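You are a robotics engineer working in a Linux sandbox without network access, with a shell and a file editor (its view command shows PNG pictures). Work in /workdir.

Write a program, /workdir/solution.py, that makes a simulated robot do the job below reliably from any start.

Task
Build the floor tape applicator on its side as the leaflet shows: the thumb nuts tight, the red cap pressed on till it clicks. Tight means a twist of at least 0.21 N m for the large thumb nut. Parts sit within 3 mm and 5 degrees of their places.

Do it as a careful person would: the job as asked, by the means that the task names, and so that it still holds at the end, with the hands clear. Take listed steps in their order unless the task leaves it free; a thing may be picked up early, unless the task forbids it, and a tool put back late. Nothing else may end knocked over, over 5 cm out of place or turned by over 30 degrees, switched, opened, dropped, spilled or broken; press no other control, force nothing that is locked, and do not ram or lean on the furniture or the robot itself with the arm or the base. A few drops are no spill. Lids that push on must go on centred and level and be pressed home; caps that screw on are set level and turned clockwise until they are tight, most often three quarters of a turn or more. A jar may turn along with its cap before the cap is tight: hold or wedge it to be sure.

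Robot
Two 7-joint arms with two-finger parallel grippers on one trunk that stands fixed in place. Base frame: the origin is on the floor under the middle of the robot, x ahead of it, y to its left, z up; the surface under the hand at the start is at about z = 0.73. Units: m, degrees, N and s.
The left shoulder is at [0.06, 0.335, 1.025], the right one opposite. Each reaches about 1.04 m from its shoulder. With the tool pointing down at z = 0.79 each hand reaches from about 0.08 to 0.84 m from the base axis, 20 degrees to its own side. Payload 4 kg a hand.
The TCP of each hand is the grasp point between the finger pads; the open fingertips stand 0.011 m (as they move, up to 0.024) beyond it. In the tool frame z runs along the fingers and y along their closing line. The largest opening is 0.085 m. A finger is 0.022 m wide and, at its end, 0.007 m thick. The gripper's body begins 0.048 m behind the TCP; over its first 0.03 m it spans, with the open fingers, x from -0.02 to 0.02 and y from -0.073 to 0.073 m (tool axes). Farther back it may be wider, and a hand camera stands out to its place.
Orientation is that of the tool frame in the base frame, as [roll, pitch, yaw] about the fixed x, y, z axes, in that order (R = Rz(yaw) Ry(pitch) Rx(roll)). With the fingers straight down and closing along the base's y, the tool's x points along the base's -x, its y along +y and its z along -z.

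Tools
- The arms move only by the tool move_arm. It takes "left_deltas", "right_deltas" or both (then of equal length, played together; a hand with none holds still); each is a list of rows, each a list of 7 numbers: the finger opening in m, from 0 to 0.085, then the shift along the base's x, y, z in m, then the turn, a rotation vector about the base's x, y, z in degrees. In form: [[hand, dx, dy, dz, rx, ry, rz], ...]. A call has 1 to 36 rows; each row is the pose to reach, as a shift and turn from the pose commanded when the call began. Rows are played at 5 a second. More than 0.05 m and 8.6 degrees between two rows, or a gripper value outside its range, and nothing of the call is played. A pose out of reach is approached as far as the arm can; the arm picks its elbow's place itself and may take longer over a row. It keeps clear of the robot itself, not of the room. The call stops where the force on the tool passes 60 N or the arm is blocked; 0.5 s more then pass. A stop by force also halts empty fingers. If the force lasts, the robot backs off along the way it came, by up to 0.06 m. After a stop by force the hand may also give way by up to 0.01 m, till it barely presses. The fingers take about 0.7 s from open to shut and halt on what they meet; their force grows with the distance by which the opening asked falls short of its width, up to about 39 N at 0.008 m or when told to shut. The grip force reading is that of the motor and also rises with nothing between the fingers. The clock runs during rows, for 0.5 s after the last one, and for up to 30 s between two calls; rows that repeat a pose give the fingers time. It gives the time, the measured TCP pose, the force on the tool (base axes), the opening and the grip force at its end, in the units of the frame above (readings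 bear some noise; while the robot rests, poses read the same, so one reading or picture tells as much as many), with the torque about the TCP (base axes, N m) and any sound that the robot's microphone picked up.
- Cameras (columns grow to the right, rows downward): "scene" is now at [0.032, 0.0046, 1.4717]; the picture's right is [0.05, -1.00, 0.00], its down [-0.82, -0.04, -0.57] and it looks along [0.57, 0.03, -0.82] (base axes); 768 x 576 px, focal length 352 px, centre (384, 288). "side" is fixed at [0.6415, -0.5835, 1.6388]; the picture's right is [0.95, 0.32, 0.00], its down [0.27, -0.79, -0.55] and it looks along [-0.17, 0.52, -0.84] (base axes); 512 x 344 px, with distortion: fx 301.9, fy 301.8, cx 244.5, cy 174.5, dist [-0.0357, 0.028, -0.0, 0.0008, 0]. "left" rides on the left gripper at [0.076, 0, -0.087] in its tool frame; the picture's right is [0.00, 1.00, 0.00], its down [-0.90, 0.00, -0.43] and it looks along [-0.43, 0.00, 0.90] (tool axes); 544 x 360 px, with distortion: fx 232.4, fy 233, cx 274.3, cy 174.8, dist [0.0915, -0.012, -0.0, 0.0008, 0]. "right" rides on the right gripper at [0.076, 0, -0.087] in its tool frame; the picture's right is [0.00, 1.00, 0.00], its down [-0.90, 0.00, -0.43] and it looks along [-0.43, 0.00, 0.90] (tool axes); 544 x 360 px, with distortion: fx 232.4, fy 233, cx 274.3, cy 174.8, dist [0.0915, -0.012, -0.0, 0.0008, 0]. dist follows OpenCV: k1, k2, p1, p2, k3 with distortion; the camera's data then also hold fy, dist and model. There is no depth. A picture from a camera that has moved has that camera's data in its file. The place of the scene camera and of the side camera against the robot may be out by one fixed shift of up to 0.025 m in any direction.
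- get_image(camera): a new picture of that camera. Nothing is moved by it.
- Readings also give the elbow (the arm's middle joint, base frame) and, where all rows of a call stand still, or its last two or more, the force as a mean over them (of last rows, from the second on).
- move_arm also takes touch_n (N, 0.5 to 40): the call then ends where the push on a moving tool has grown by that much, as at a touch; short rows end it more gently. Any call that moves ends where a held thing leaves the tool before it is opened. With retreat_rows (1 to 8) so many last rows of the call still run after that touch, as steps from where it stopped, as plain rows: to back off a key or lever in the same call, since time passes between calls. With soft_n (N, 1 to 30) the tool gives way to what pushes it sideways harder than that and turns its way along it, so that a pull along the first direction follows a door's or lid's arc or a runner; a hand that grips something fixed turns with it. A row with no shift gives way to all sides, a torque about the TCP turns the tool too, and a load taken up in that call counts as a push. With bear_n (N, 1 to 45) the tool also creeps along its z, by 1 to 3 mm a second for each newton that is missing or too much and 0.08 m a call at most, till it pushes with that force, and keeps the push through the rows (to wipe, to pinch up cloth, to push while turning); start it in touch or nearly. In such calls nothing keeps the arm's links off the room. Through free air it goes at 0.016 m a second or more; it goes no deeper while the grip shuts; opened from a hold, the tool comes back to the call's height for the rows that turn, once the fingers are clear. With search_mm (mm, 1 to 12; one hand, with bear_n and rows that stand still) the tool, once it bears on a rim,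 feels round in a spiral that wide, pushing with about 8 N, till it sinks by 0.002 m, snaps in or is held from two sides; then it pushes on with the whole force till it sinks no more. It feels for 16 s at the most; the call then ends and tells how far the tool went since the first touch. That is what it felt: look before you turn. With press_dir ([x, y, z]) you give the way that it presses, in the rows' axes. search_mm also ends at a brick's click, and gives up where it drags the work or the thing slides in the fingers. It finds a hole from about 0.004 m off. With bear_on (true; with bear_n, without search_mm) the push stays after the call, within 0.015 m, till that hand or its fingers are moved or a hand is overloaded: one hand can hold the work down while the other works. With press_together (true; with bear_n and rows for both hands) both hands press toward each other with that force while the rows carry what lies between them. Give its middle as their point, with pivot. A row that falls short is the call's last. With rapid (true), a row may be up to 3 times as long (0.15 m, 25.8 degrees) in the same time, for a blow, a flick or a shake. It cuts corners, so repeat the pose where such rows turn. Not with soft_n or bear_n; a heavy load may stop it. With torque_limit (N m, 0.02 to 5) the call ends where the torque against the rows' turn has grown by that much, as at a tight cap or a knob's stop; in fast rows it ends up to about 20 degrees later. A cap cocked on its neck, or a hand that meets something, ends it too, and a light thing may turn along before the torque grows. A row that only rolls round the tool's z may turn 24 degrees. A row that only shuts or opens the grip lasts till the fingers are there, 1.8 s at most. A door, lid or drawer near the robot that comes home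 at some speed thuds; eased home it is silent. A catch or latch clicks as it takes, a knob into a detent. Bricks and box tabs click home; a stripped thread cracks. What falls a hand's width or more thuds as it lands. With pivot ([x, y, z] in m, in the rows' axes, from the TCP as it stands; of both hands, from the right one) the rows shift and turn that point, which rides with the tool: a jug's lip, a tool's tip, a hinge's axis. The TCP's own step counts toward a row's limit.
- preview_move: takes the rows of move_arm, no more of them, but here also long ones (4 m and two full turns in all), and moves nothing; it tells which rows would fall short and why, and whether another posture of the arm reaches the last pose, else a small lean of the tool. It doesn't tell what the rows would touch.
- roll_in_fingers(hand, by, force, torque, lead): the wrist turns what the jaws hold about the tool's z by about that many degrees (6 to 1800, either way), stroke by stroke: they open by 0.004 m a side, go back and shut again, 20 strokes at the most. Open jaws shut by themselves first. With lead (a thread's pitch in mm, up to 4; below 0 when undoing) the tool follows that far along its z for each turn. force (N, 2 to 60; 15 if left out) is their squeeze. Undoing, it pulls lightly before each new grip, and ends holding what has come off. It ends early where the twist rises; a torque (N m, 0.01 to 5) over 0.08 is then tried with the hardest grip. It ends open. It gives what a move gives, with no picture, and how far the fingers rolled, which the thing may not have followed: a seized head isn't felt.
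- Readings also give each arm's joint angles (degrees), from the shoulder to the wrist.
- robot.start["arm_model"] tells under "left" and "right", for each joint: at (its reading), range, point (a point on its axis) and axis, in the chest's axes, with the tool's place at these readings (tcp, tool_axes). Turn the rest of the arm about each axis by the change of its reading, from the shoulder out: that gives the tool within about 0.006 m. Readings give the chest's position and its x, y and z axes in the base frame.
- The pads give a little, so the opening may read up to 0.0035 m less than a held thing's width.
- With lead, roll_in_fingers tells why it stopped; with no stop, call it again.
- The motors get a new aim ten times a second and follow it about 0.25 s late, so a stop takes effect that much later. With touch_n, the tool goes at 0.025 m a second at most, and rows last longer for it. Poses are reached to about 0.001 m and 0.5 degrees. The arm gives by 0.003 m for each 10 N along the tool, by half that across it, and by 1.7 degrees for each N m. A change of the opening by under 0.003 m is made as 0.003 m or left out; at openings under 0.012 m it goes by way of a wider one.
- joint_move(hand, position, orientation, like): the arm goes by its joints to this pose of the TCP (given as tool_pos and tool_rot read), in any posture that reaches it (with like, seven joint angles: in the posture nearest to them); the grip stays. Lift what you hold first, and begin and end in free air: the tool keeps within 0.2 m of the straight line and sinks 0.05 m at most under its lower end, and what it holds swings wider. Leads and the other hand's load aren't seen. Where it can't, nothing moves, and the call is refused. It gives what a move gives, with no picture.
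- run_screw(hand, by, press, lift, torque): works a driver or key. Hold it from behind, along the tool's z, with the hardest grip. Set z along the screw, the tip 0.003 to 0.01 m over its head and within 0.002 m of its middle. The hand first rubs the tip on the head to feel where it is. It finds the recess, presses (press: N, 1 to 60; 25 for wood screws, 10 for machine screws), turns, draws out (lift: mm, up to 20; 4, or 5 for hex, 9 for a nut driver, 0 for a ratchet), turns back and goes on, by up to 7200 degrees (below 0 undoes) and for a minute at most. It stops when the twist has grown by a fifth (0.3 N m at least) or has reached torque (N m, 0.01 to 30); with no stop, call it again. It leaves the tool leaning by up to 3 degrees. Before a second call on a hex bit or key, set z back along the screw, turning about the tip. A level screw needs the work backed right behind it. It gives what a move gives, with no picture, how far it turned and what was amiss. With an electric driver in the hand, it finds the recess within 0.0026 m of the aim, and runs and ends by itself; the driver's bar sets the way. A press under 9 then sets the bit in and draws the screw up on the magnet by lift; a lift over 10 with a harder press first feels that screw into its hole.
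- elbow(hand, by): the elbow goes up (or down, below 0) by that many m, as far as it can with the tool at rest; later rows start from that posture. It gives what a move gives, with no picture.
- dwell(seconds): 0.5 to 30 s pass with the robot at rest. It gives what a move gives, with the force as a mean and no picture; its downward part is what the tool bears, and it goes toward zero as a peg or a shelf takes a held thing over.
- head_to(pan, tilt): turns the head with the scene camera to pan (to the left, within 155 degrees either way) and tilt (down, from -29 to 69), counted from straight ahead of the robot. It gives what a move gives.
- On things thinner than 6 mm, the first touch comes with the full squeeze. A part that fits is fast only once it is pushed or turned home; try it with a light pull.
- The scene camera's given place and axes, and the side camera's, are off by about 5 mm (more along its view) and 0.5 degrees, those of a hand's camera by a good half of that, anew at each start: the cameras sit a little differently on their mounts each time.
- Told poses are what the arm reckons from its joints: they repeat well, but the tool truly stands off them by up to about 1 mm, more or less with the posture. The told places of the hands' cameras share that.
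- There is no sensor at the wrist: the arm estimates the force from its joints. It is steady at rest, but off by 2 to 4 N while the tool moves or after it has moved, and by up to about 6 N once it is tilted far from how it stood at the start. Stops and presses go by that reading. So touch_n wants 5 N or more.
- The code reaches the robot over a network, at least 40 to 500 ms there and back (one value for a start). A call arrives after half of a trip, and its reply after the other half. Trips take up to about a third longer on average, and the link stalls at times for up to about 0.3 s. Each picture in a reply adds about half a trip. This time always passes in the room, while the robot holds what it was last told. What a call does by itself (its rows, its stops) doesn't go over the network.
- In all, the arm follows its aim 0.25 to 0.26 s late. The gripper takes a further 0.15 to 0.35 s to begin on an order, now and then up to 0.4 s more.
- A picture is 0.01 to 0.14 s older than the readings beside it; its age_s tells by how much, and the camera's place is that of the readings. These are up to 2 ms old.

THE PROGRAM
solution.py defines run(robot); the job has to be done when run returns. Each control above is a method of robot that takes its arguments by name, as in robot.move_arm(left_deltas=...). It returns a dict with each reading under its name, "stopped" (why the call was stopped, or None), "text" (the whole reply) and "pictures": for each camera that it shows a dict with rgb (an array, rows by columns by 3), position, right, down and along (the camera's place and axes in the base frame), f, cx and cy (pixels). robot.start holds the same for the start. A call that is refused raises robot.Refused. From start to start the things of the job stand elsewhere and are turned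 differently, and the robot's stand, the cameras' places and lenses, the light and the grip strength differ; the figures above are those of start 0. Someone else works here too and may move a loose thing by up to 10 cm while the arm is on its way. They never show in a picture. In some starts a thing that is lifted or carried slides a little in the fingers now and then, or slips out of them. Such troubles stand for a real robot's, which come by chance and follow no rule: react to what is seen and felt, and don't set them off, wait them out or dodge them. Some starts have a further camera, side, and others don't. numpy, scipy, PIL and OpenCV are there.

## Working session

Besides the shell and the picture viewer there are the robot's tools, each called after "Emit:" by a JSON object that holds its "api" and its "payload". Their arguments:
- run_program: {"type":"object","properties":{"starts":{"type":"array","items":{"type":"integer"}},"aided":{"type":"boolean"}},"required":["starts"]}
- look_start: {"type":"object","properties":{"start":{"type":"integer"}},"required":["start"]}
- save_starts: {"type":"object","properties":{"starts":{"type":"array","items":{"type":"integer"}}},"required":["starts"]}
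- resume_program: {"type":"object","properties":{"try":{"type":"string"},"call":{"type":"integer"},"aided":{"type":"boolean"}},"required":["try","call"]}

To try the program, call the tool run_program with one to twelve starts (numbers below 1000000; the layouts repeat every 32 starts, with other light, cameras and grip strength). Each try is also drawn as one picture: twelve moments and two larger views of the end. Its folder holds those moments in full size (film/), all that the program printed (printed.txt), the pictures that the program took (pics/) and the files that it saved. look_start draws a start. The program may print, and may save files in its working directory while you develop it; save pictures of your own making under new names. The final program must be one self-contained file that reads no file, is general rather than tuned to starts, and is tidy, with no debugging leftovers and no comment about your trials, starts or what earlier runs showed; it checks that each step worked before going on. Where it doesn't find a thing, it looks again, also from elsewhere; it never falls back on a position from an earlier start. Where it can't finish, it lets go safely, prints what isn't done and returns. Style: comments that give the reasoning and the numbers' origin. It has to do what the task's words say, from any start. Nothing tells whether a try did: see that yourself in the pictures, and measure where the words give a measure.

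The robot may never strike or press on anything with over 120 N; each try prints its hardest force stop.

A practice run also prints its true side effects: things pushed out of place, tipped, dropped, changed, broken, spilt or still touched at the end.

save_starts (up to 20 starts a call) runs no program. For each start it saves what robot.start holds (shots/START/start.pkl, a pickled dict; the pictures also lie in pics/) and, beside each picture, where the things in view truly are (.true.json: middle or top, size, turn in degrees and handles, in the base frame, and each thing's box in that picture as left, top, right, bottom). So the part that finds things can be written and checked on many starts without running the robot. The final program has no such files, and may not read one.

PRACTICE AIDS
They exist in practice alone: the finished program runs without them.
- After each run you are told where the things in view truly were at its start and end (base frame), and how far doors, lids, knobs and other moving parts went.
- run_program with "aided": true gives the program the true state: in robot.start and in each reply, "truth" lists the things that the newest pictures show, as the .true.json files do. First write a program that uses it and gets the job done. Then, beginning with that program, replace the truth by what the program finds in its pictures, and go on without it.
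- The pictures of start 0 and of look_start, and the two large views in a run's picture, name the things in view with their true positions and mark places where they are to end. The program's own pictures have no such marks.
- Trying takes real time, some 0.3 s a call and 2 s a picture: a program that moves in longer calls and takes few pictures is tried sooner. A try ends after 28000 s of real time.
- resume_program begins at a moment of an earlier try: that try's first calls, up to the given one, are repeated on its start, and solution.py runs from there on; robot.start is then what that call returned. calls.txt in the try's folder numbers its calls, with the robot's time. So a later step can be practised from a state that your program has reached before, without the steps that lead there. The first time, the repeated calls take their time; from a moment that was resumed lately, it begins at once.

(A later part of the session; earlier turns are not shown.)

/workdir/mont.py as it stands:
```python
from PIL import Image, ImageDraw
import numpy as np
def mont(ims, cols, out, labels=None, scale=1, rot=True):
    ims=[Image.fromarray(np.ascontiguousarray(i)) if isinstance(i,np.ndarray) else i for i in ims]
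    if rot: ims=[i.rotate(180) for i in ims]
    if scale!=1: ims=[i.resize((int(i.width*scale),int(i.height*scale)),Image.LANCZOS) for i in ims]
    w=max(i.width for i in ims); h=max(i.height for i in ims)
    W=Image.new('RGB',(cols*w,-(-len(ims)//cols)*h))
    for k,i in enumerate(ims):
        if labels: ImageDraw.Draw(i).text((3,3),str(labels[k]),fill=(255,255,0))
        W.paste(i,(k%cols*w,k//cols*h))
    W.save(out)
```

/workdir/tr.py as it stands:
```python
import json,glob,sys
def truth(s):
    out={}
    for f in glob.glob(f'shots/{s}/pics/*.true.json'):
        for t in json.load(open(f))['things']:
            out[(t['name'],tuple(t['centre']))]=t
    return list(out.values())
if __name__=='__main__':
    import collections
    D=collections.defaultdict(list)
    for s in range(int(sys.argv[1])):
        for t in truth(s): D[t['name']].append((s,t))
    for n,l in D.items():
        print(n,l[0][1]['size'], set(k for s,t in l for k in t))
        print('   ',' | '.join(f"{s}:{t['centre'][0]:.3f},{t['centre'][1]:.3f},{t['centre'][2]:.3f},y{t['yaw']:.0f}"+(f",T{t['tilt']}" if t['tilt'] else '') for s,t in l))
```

```bash
cd /workdir && ls && wc -l src/*.py dev.py lib.py
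```

```text
ba0.py
build.sh
core1.py
dev.py
exp1.py
exp2.py
exp3.py
exp4.py
final.py
k0.py
lg.sh
lib.py
lib0.py
meas.py
mont.py
pics
runs
shots
solution.py
src
start0
stop.py
t1.py
t10.py
t11.py
t12.py
t13.py
t14.py
t15.py
t16.py
t17.py
t18.py
t19.py
t2.py
t20.py
t21.py
t22.py
t3.py
t4.py
t5.py
t6.py
tmp_e.py
tr.py
v
vis0.py
   73 src/a_head.py
  176 src/b_shapes.py
  187 src/c_arm.py
  269 src/d_view.py
  203 src/e_bench.py
  193 src/f_plan.py
  504 src/g_job.py
   70 dev.py
   58 lib.py
 1733 total
```

```bash
cd /workdir && cat src/a_head.py src/b_shapes.py src/c_arm.py
```

```text
"""Builds the floor tape applicator as its leaflet shows.

The hand cameras are calibrated on the base frame and survey the table. Each part is then found by fitting its shape to
the pictures, gripped where the fingers have room, measured again in the fingers above its stud, felt onto the stud and
checked in a last picture. Lengths are in metres (tables in millimetres), angles in degrees, forces in newtons.
"""
from collections import namedtuple

import cv2
import numpy as np
from scipy import ndimage
from scipy.optimize import least_squares
from scipy.spatial import cKDTree
from scipy.spatial.transform import Rotation

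MM = 0.001
EYE = np.eye(3)
UP = EYE[2]
DOWN = np.diag([-1.0, 1.0, -1.0])  # tool axes with the fingers down and the camera toward the robot: yaw 0


class Trouble(Exception):
    """Something went otherwise than planned; the step is begun again from a fresh look."""


class Lost(Exception):
    """The job can't go on."""


def turn(vector):
    return Rotation.from_rotvec(vector, degrees=True).as_matrix()


def turn_vector(matrix):
    return Rotation.from_matrix(matrix).as_rotvec(degrees=True)


def spin(angle):
    return turn(angle * UP)


def length(v):
    return np.linalg.norm(v, axis=-1)


def unit(v):
    return v / np.maximum(length(v), 1e-12)[..., None]


def heading(v):
    return np.degrees(np.arctan2(v[1], v[0]))


def angle_between(a, b):
    return np.degrees(np.arctan2(length(np.cross(a, b)), a @ b))


def swing(a, b):
    """The rotation vector of the shortest turn from direction a to direction b."""
    return unit(np.cross(a, b)) * angle_between(a, b)


def ramp(value, low, high):
    return np.clip((value - low) / (high - low), 0, 1)


def at_height(p, z):
    return np.array([p[0], p[1], z])


def grid(*axes):
    return np.stack(np.meshgrid(*axes, indexing="ij"), -1)


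# ----------------------------------------------------------------------------------------------------------------------
# Shapes
# ----------------------------------------------------------------------------------------------------------------------

# A prism from z0 to z1 over all that lies within r of the line a-b: a cylinder if a = b, else a bar with round ends.
Solid = namedtuple("Solid", "colour r z0 z1 a b axes")


def solid(colour, r, z0, z1, a=(0, 0), b=None, axes=EYE):
    return Solid(colour, r * MM, z0 * MM, z1 * MM, np.array(a) * MM, np.array(a if b is None else b) * MM, axes)


def nearest_on(p, a, b):
    """The point of the line piece a-b that is nearest to p."""
    d = b - a
    return a + np.clip(((p - a) * d).sum(-1) / ((d * d).sum(-1) + 1e-12), 0, 1)[..., None] * d


def inside(solids, points):
    found = np.zeros(points.shape[:-1], bool)
    for s in solids:
        q = points @ s.axes
        found |= (length(q[..., :2] - nearest_on(q[..., :2], s.a, s.b)) < s.r) & (q[..., 2] > s.z0) & (q[..., 2] < s.z1)
    return found


def outline(s, r, step):
    """Points round a solid's centre line at the distance r, with their outward normals."""
    count = int(np.clip(2 * np.pi * r / step, 12 if r > 0.003 else 6, 48))
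    angles = np.arange(count) * 2 * np.pi / count
    normals = np.column_stack([np.cos(angles), np.sin(angles)])
    points = np.where((normals @ (s.b - s.a) > 0)[:, None], s.b, s.a) + r * normals
    along = np.linspace(s.a, s.b, int(length(s.b - s.a) / step) + 2)[1:-1]
    across = np.tile(unit(s.b - s.a)[::-1] * [1, -1], (len(along), 1))
    points = np.vstack([points, along + r * across, along - r * across])
    return np.pad(points, ((0, 0), (0, 1))), np.pad(np.vstack([normals, across, -across]), ((0, 0), (0, 1)))


class Shape:
    """A union of solids. A solid that lies within an earlier one marks a bore or a ring of another colour on its ends.

    skin: points on the surface with normals and colours. rims: points on the solids' end edges, with the normals of
    the wall and of the end face that meet there and the wall's height.
    """

    def __init__(self, name, *solids, step=4.0):
        self.name, self.solids = name, solids
        step *= MM
        hair = 0.2 * MM
        skin, rims = [], []
        for i, s in enumerate(solids):
            others = solids[:i] + solids[i + 1:]
            points, normals = outline(s, s.r, step)
            layers = int((s.z1 - s.z0) / step) + 1
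            patches = [(points + (s.z0 + (k + 0.5) * (s.z1 - s.z0) / layers) * UP, normals) for k in range(layers)]
            for z, side in ((s.z0, -UP), (s.z1, UP)):
                for r in np.arange(s.r - min(step, s.r) / 2, 0, -step * 0.8):
                    ring = outline(s, r, step)[0] + z * UP
                    patches.append((ring, np.tile(side, (len(ring), 1))))
                rim, wall, face = (points + z * UP) @ s.axes.T, normals @ s.axes.T, s.axes @ side
                beside = rim + hair * (wall - face)
                seen = ~inside(others, rim + hair * (face - wall)) & ~inside([o for o in others if o.colour == s.colour], beside)
                rims.append(np.column_stack([rim, wall, np.tile(face, (len(rim), 1)),
                                             ~inside(others, beside) * (s.z1 - s.z0), np.full(len(rim), i)])[seen])
            for points, normals in patches:
                points, normals = points @ s.axes.T, normals @ s.axes.T
                seen = ~inside(others, points + hair * normals) & ~inside(solids[i + 1:], points - hair * normals)
                skin.append(np.column_stack([points, normals, np.full(len(points), i)])[seen])
        self.skin, self.rims = np.vstack(skin), np.vstack(rims)
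        self.colours = np.array([s.colour for s in solids])
        self.hulls = [np.vstack([outline(s, s.r + MM, 0.008)[0] + z * UP for z in (s.z0, s.z1)]) @ s.axes.T for s in solids]
        low, high = self.rims[:, :3].min(0), self.rims[:, :3].max(0)
        self.middle, self.reach, self.height = (low + high) / 2, length(high - low) / 2, high[2]


class Body:
    """A shape at a place: p is the origin of its solids and R its axes."""

    def __init__(self, shape, p, R=EYE):
        self.shape, self.p, self.R = shape, np.array(p, float), R
        self.axis = R[:, 2]
        self.middle = self.p + R @ shape.middle

    def point(self, local):
        return self.p + np.asarray(local) @ self.R.T

    def local(self, points):
        return (points - self.p) @ self.R

    def carry(self, body):
        """A body that is given in this one's axes, as it stands in the room."""
        return Body(body.shape, self.point(body.p), self.R @ body.R)

    def moved(self, shift, rotation=EYE, about=None):
        about = self.middle if about is None else about
        return Body(self.shape, about + shift + rotation @ (self.p - about), rotation @ self.R)

    def surface(self):
        return self.point(np.vstack([self.shape.skin[:, :3], self.shape.rims[:, :3]]))

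    def lit(self, colour):
        """Which of the skin's points face up and have this colour."""
        skin = self.shape.skin
        return (skin[:, 3:6] @ self.R[2] > 0.5) & (self.shape.colours[skin[:, 6].astype(int)] == colour)

    def hides(self, points, eye, margin=-0.4 * MM):
        """Which points this body covers from the eye. It is taken a little thinner so as not to hide its own skin."""
        hidden = np.zeros(len(points), bool)
        near = length(nearest_on(self.middle, points, eye) - self.middle) < self.shape.reach + abs(margin)
        for s in self.shape.solids if near.any() else ():
            axes = self.R @ s.axes
            start, way = (points[near] - self.p) @ axes, (eye - points[near]) @ axes
            t = (np.array([s.z0 - margin, s.z1 + margin]) - start[:, 2:]) / (way[:, 2:] + 1e-12)
            t0, t1 = np.clip(t.min(1), 0, 1), np.clip(t.max(1), 0, 1)
            q0, q1 = start[:, :2] + t0[:, None] * way[:, :2], start[:, :2] + t1[:, None] * way[:, :2]
            q = nearest_on(nearest_on((q0 + q1) / 2, s.a, s.b), q0, q1)
            hidden[near] |= (t1 > t0) & (length(q - nearest_on(q, s.a, s.b)) < s.r + margin)
        return hidden

    def edges(self, eye):
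        """The edges that face the eye: points, directions, outward normals, the seen width of the wall beside a crease
        (infinite where the edge has none beside it) and the solid's number."""
        rims = self.shape.rims
        points, wall, face = self.point(rims[:, :3]), rims[:, 3:6] @ self.R.T, rims[:, 6:9] @ self.R.T
        sight = unit(eye - points)
        wall_seen, face_seen = (sight * wall).sum(1), (sight * face).sum(1)
        crease = (wall_seen > 0) & (face_seen > 0) & (rims[:, 9] > 0)
        outward = np.where((face_seen > 0)[:, None], wall, wall + face)
        rows = [np.column_stack([points, np.cross(wall, face), outward, np.where(crease, rims[:, 9] * wall_seen, np.inf),
                                 rims[:, 10]])[(face_seen > 0) | ((wall_seen > 0) & (rims[:, 9] > 0))]]
        for i, s in enumerate(self.shape.solids):
            axes = self.R @ s.axes
            heights = np.linspace(s.z0, s.z1, int((s.z1 - s.z0) / 0.004) + 2)[1:-1]
            for end in (s.a, s.b)[:1 + any(s.a != s.b)]:
                to_eye = ((eye - self.p) @ axes)[:2] - end
                spread = np.degrees(np.arccos(min(s.r / (length(to_eye) + 1e-9), 1)))
                for normal in (spin(heading(to_eye) + side * spread)[:, 0] for side in (-1, 1) if spread > 0):
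                    line = self.p + (np.append(end, 0) + s.r * normal + heights[:, None] * UP) @ axes.T
                    rows.append(np.column_stack([line, np.tile([*axes[:, 2], *axes @ normal, np.inf, i], (len(line), 1))]))
        rows = np.vstack(rows)
        return rows[~self.hides(rows[:, :3], eye)]


# The kit's sizes, measured in calibrated close-ups. Each part's origin is on its bore's axis at its underside.
# Studs: place on the base frame and top above the mat. A takes the wheels, G the guide roller, P the pressure roller,
# S the spool, H and the short pin L the handle. Both frames are bars of radius 14 mm from stud to stud.
STUDS = {"A": (0, 0, 112), "G": (105, -2.3, 97), "P": (180, -4, 112), "S": (95, 95, 106), "H": (-10, 100, 112),
         "L": (-32.6, 122.6, 31)}
BORE = 4.5


def bars(thickness, *pairs):
    return [solid("orange", 14.2, 0, thickness, STUDS[a][:2], STUDS[b][:2]) for a, b in pairs]


BASE = Shape("base frame", *bars(12, "AP", "PS", "SH", "HA", "HL"), step=5)
FRAME = Shape("side frame", *bars(8, "AP", "PS", "SH", "HA"), step=5)
STUD_SHAPES = {k: Shape("stud " + k, solid(None, 4, 12, top, (u, v))) for k, (u, v, top) in STUDS.items()}
DISC = Shape("spool disc", solid("dark", 45, 0, 4), solid("dark", 10.5, 4, 20), solid("hole", BORE, 0, 20), step=5)
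GUIDE = Shape("guide roller", solid("white", 11, 0, 74), solid("hole", BORE, 0, 74))
WHEEL = Shape("wheel", solid("dark", 29, 3, 13), solid("white", 21, 0, 16), solid(None, BORE, 0, 16))
TAPE = Shape("tape roll", solid("blue", 56, 0, 50), solid(None, 40.5, 0, 50), step=6)
SPACER = Shape("spacer", solid("steel", 9, 0, 42), solid("hole", BORE, 0, 42), step=3)
HUB = Shape("spool hub", solid("yellow", 37, 0, 30), solid("yellow", 45, 30, 34), solid("yellow", 11.3, 34, 49),
            solid(None, BORE, 0, 49), step=5)
PRESSURE = Shape("pressure roller", solid("green", 25, 11, 63), solid("steel", 12, 0, 74), solid("hole", BORE, 0, 74))
WASHER = Shape("washer", solid("steel", 11, 0, 2), solid(None, BORE, 0, 2), step=2.5)
NUT = Shape("thumb nut", solid("dark", 14.5, 2, 14), solid("brass", 6.2, 0, 14), solid(None, 4.05, 0, 14), step=2.5)
CAP = Shape("red cap", solid("red", 10, 0, 17), solid("hole", 4, 0, 12), step=3)
# The handle's x runs from its hole for H through its hole for L and on along the grip, which is 37 mm above the foot.
ALONG_X = np.array([[0.0, 0, 1], [1, 0, 0], [0, 1, 0]])
HANDLE = Shape("handle", solid("dark", 14, 0, 74, (0, 0), (32, 0)), solid("dark", 11, 44, 54, (0, 37), axes=ALONG_X),
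               solid("dark", 16.3, 54, 157, (0, 37), axes=ALONG_X), solid("hole", BORE, 0, 74),
               solid("hole", BORE, 0, 74, (32, 0)))


# ----------------------------------------------------------------------------------------------------------------------
# The arms
# ----------------------------------------------------------------------------------------------------------------------

FULL_OPEN = 0.085
UPPER_ARM, FOREARM, HAND = 0.4208, 0.3143, 0.3095  # shoulder to elbow to wrist to TCP, from the robot's arm model


def fingertip(opening):
    """How far the fingertips stand beyond the TCP: the fingers swing on 57 mm links, from 11 mm open to 24 mm shut."""
    return np.sqrt(0.05715 ** 2 - (opening / 2 - 0.0055) ** 2) - 0.0326


def gripper_boxes(opening):
    """The hand as boxes (lowest and highest corner) in tool axes, with y mirrored onto its positive side."""
    g, t = opening / 2 / MM, fingertip(opening) / MM
    return MM * np.array([
        [[-11, g, t - 37], [11, g + 7, t]],                    # pad
        [[-11, g, t - 42], [11, g + 13, t - 6]],               # finger
        [[-19.5, g, t - 52], [19.5, g + 30, t - 40]],          # knuckle
        [[-19.5, g * 0.6, t - 66], [19.5, min(g + 40, 73), t - 52]],
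        [[-20, 0, -100], [20, 73, -48]],                       # palm and links
        [[-40, 0, -350], [40, 42, -95]],                       # body and wrist
        [[40, 0, -118], [100, 20, -82]],                       # camera
        [[38, 0, -175], [78, 46, -118]]])                      # its housing


def clearance(points, p, R, opening):
    """The least distance between the hand and the points; below zero where one lies inside it."""
    q = (points - p) @ R
    q[:, 1] = abs(q[:, 1])
    boxes = gripper_boxes(opening)
    out = np.maximum(boxes[:, :1] - q, q - boxes[:, 1:])
    return (length(np.maximum(out, 0)) + np.minimum(out.max(-1), 0)).min(initial=1.0)


def yaw_and_lean(R):
    lean = swing(UP, -R[:, 2])
    return heading((turn(-lean) @ R @ DOWN)[:, 0]), lean


def tool_axes(yaw, pitch=0.0):
    """Fingers down at this yaw, then pitched about their closing line; a positive pitch lowers the camera."""
    return spin(yaw) @ DOWN @ turn([0, -pitch, 0])


class Arm:
    """One arm. p, R and opening are what it was last told; yaw counts on through whole turns like the last joint."""

    def __init__(self, robot, name):
        self.robot, self.name, self.side = robot, name, 1 if name == "left" else -1
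        self.shoulder = np.array([0.06, 0.33 * self.side, 1.025])
        self.camera = Camera()
        self.reply, self.opening, self.yaw = robot.start, FULL_OPEN, 0.0
        self.assume(*self.measured())
        self.parked = False

    def read(self, key):
        return np.array(self.reply[f"{self.name}_{key}"])

    def measured(self):
        return self.read("tool_pos"), Rotation.from_euler("xyz", self.read("tool_rot"), degrees=True).as_matrix()

    def assume(self, p, R):
        self.p, self.R = p, R
        self.yaw += (yaw_and_lean(R)[0] - self.yaw + 180) % 360 - 180

    def joints(self, p, R):
        """The joint angles for a pose with the elbow on top, and the distance from shoulder to wrist."""
        wrist = p - HAND * R[:, 2] - self.shoulder
        d = length(wrist)
        elbow = np.arccos(np.clip((d * d - UPPER_ARM ** 2 - FOREARM ** 2) / (2 * UPPER_ARM * FOREARM), -1, 1))
        lift = np.arccos(wrist[2] / d) - np.arctan2(FOREARM * np.sin(elbow), UPPER_ARM + FOREARM * np.cos(elbow))
        lift, elbow = np.degrees([lift, elbow])
        rest = (spin(heading(wrist)) @ turn([0, lift + elbow, 0])).T @ R @ np.diag([-1.0, -1.0, 1.0])
        q5, q6, q7 = heading(rest[:, 2]), angle_between(rest[:, 2], UP), heading(rest[2] * [-1, 1, 1])
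        return np.array([-self.side * heading(wrist), lift, 0, elbow, self.side * q5, q6, self.side * q7]), d

    def strain(self, p, R):
        """0 for an easy pose, 1 at the edge of what the arm does well: the stretched arm spans 0.735 m, the elbow
        stops at 145 degrees, the wrist at 117 and the last joint at 175."""
        q, d = self.joints(p, R)
        return max(0.0, (d - 0.67) / 0.05, (q[3] - 125) / 12, (q[5] - 95) / 15, (25 - q[5]) / 15,
                   (abs(q[4]) - 80) / 30, (abs(q[6]) - 115) / 35)

    def within_reach(self, p, R):
        """The pose, drawn toward the shoulder as far as the arm's length asks."""
        while self.joints(p, R)[1] > 0.70:
            p = p + 0.005 * unit(at_height(self.shoulder - p, 0))
        return p, R

    def middle_yaw(self, p):
        """The yaw at which the last joint is in the middle of its range: the camera faces away from the shoulder."""
        return heading(p - self.shoulder) + 180

    def call(self, tool, **arguments):
        try:
            self.reply = getattr(self.robot, tool)(**arguments)
        except self.robot.Refused as refusal:
            raise Trouble(f"{tool} was refused: {refusal}") from None
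        return self.reply["stopped"]

    def send(self, poses, **guards):
        """Plays (p, R) rows. Returns whether a touch or twist that the guards ask for ended them."""
        rows = [[float(x) for x in (self.opening, *(p - self.p), *turn_vector(R @ self.R.T))] for p, R in poses]
        stopped = self.call("move_arm", **{self.name + "_deltas": rows}, **guards)
        self.parked = False
        p, R = self.measured()
        # Readings scatter by 0.3 mm and 0.15 degrees, so the told pose is kept as long as they agree with it.
        off, askew = length(p - poses[-1][0]), length(turn_vector(R @ poses[-1][1].T))
        for pose in poses if not stopped else ():
            self.assume(*pose)
        if stopped or off > 0.0013 or askew > 0.9 or "bear_n" in guards:
            self.assume(p, R)
        if stopped:
            self.yaw = self.unwound(p, R)
        if stopped and (not guards or "left the tool" in stopped):
            raise Trouble(f"the {self.name} arm was stopped: {stopped}")
        if not stopped and not guards and (off > 0.006 or askew > 3):
            raise Trouble(f"the {self.name} arm fell short by {off / MM:.0f} mm and {askew:.0f} degrees")
        return bool(stopped)

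    def unwound(self, p, R):
        """The yaw of a pose, counted within the last joint's range."""
        middle = self.middle_yaw(p)
        return middle + (yaw_and_lean(R)[0] - middle + 180) % 360 - 180

    def way(self, p, R, step=0.045):
        """Rows along the straight way to a pose, with a gentle start and end."""
        yaw, lean, lean0 = self.unwound(p, R), yaw_and_lean(R)[1], yaw_and_lean(self.R)[1]
        rows = max(length(p - self.p) / step, (abs(yaw - self.yaw) + length(lean - lean0)) / 8.3)
        count = int(np.ceil(rows)) + (2 if rows > 1 and step > 0.005 else 0)
        k = np.arange(max(count, 1))
        share = np.cumsum(np.minimum(np.minimum(k + 1, len(k) - k) / 3, 1) if step > 0.005 else np.ones(len(k)))
        return [(self.p + s * (p - self.p), turn(lean0 + s * (lean - lean0)) @ tool_axes(self.yaw + s * (yaw - self.yaw)))
                for s in share / share[-1]]

    def go(self, p, R=None, opening=None, step=0.045, **guards):
        """Goes straight to a pose. Returns whether a guard ended the move."""
        self.opening = self.opening if opening is None else opening
        turning = R is not None and length(turn_vector(R @ self.R.T)) > 20
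        rows = self.way(np.array(p, float), self.R if R is None else R, step)
        # The elbow sinks sideways as the hand turns, and a wall may stand beside it: long turns go in pieces.
        for piece in np.array_split(np.arange(len(rows)), -(-len(rows) // (15 if turning else 36))):
            if self.send([rows[i] for i in piece], **guards):
                return True
            if turning:
                self.raise_elbow()
        return False

    def raise_elbow(self):
        swivel = self.read("joint angles")[2]
        if abs(swivel) > 45 or (swivel < -28 and self.side * self.read("elbow")[1] > 0.40):
            self.call("elbow", hand=self.name, by=0.3)
            self.assume(*self.measured())

    def grip(self, opening):
        """Opens or shuts the fingers and returns their gap."""
        self.opening = opening
        self.send([(self.p, self.R)] * 2)
        return float(self.read("finger_gap"))

    def look(self):
        picture = self.robot.get_image(camera=self.name)["pictures"][self.name]
        return View(picture, self.camera, (self.p, self.R, float(self.read("finger_gap"))))

    def rest_pose(self):
        """Drawn back in front of its own shoulder, clear of the other arm's work and of the head camera's view."""
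        return np.array([0.30, 0.38 * self.side, 1.0]), tool_axes(90 * self.side)

    def unfold(self):
        """Goes to rest by the joints, into the posture with the elbow on top, whichever posture the arm is in."""
        p, R = self.rest_pose()
        for goal in (p, p + [0.1, -0.08 * self.side, 0.05], at_height(self.p, 1.05)):
            try:
                self.call("joint_move", hand=self.name, position=goal.tolist(), like=self.joints(goal, R)[0].tolist(),
                          orientation=Rotation.from_matrix(R).as_euler("xyz", degrees=True).tolist())
            except Trouble:
                continue
            self.assume(*self.measured())
            self.yaw = self.unwound(self.p, self.R)
            if abs(self.read("joint angles") - self.joints(self.p, self.R)[0]).max() < 30:
                break
        self.go(p, R)
        self.parked = True
```

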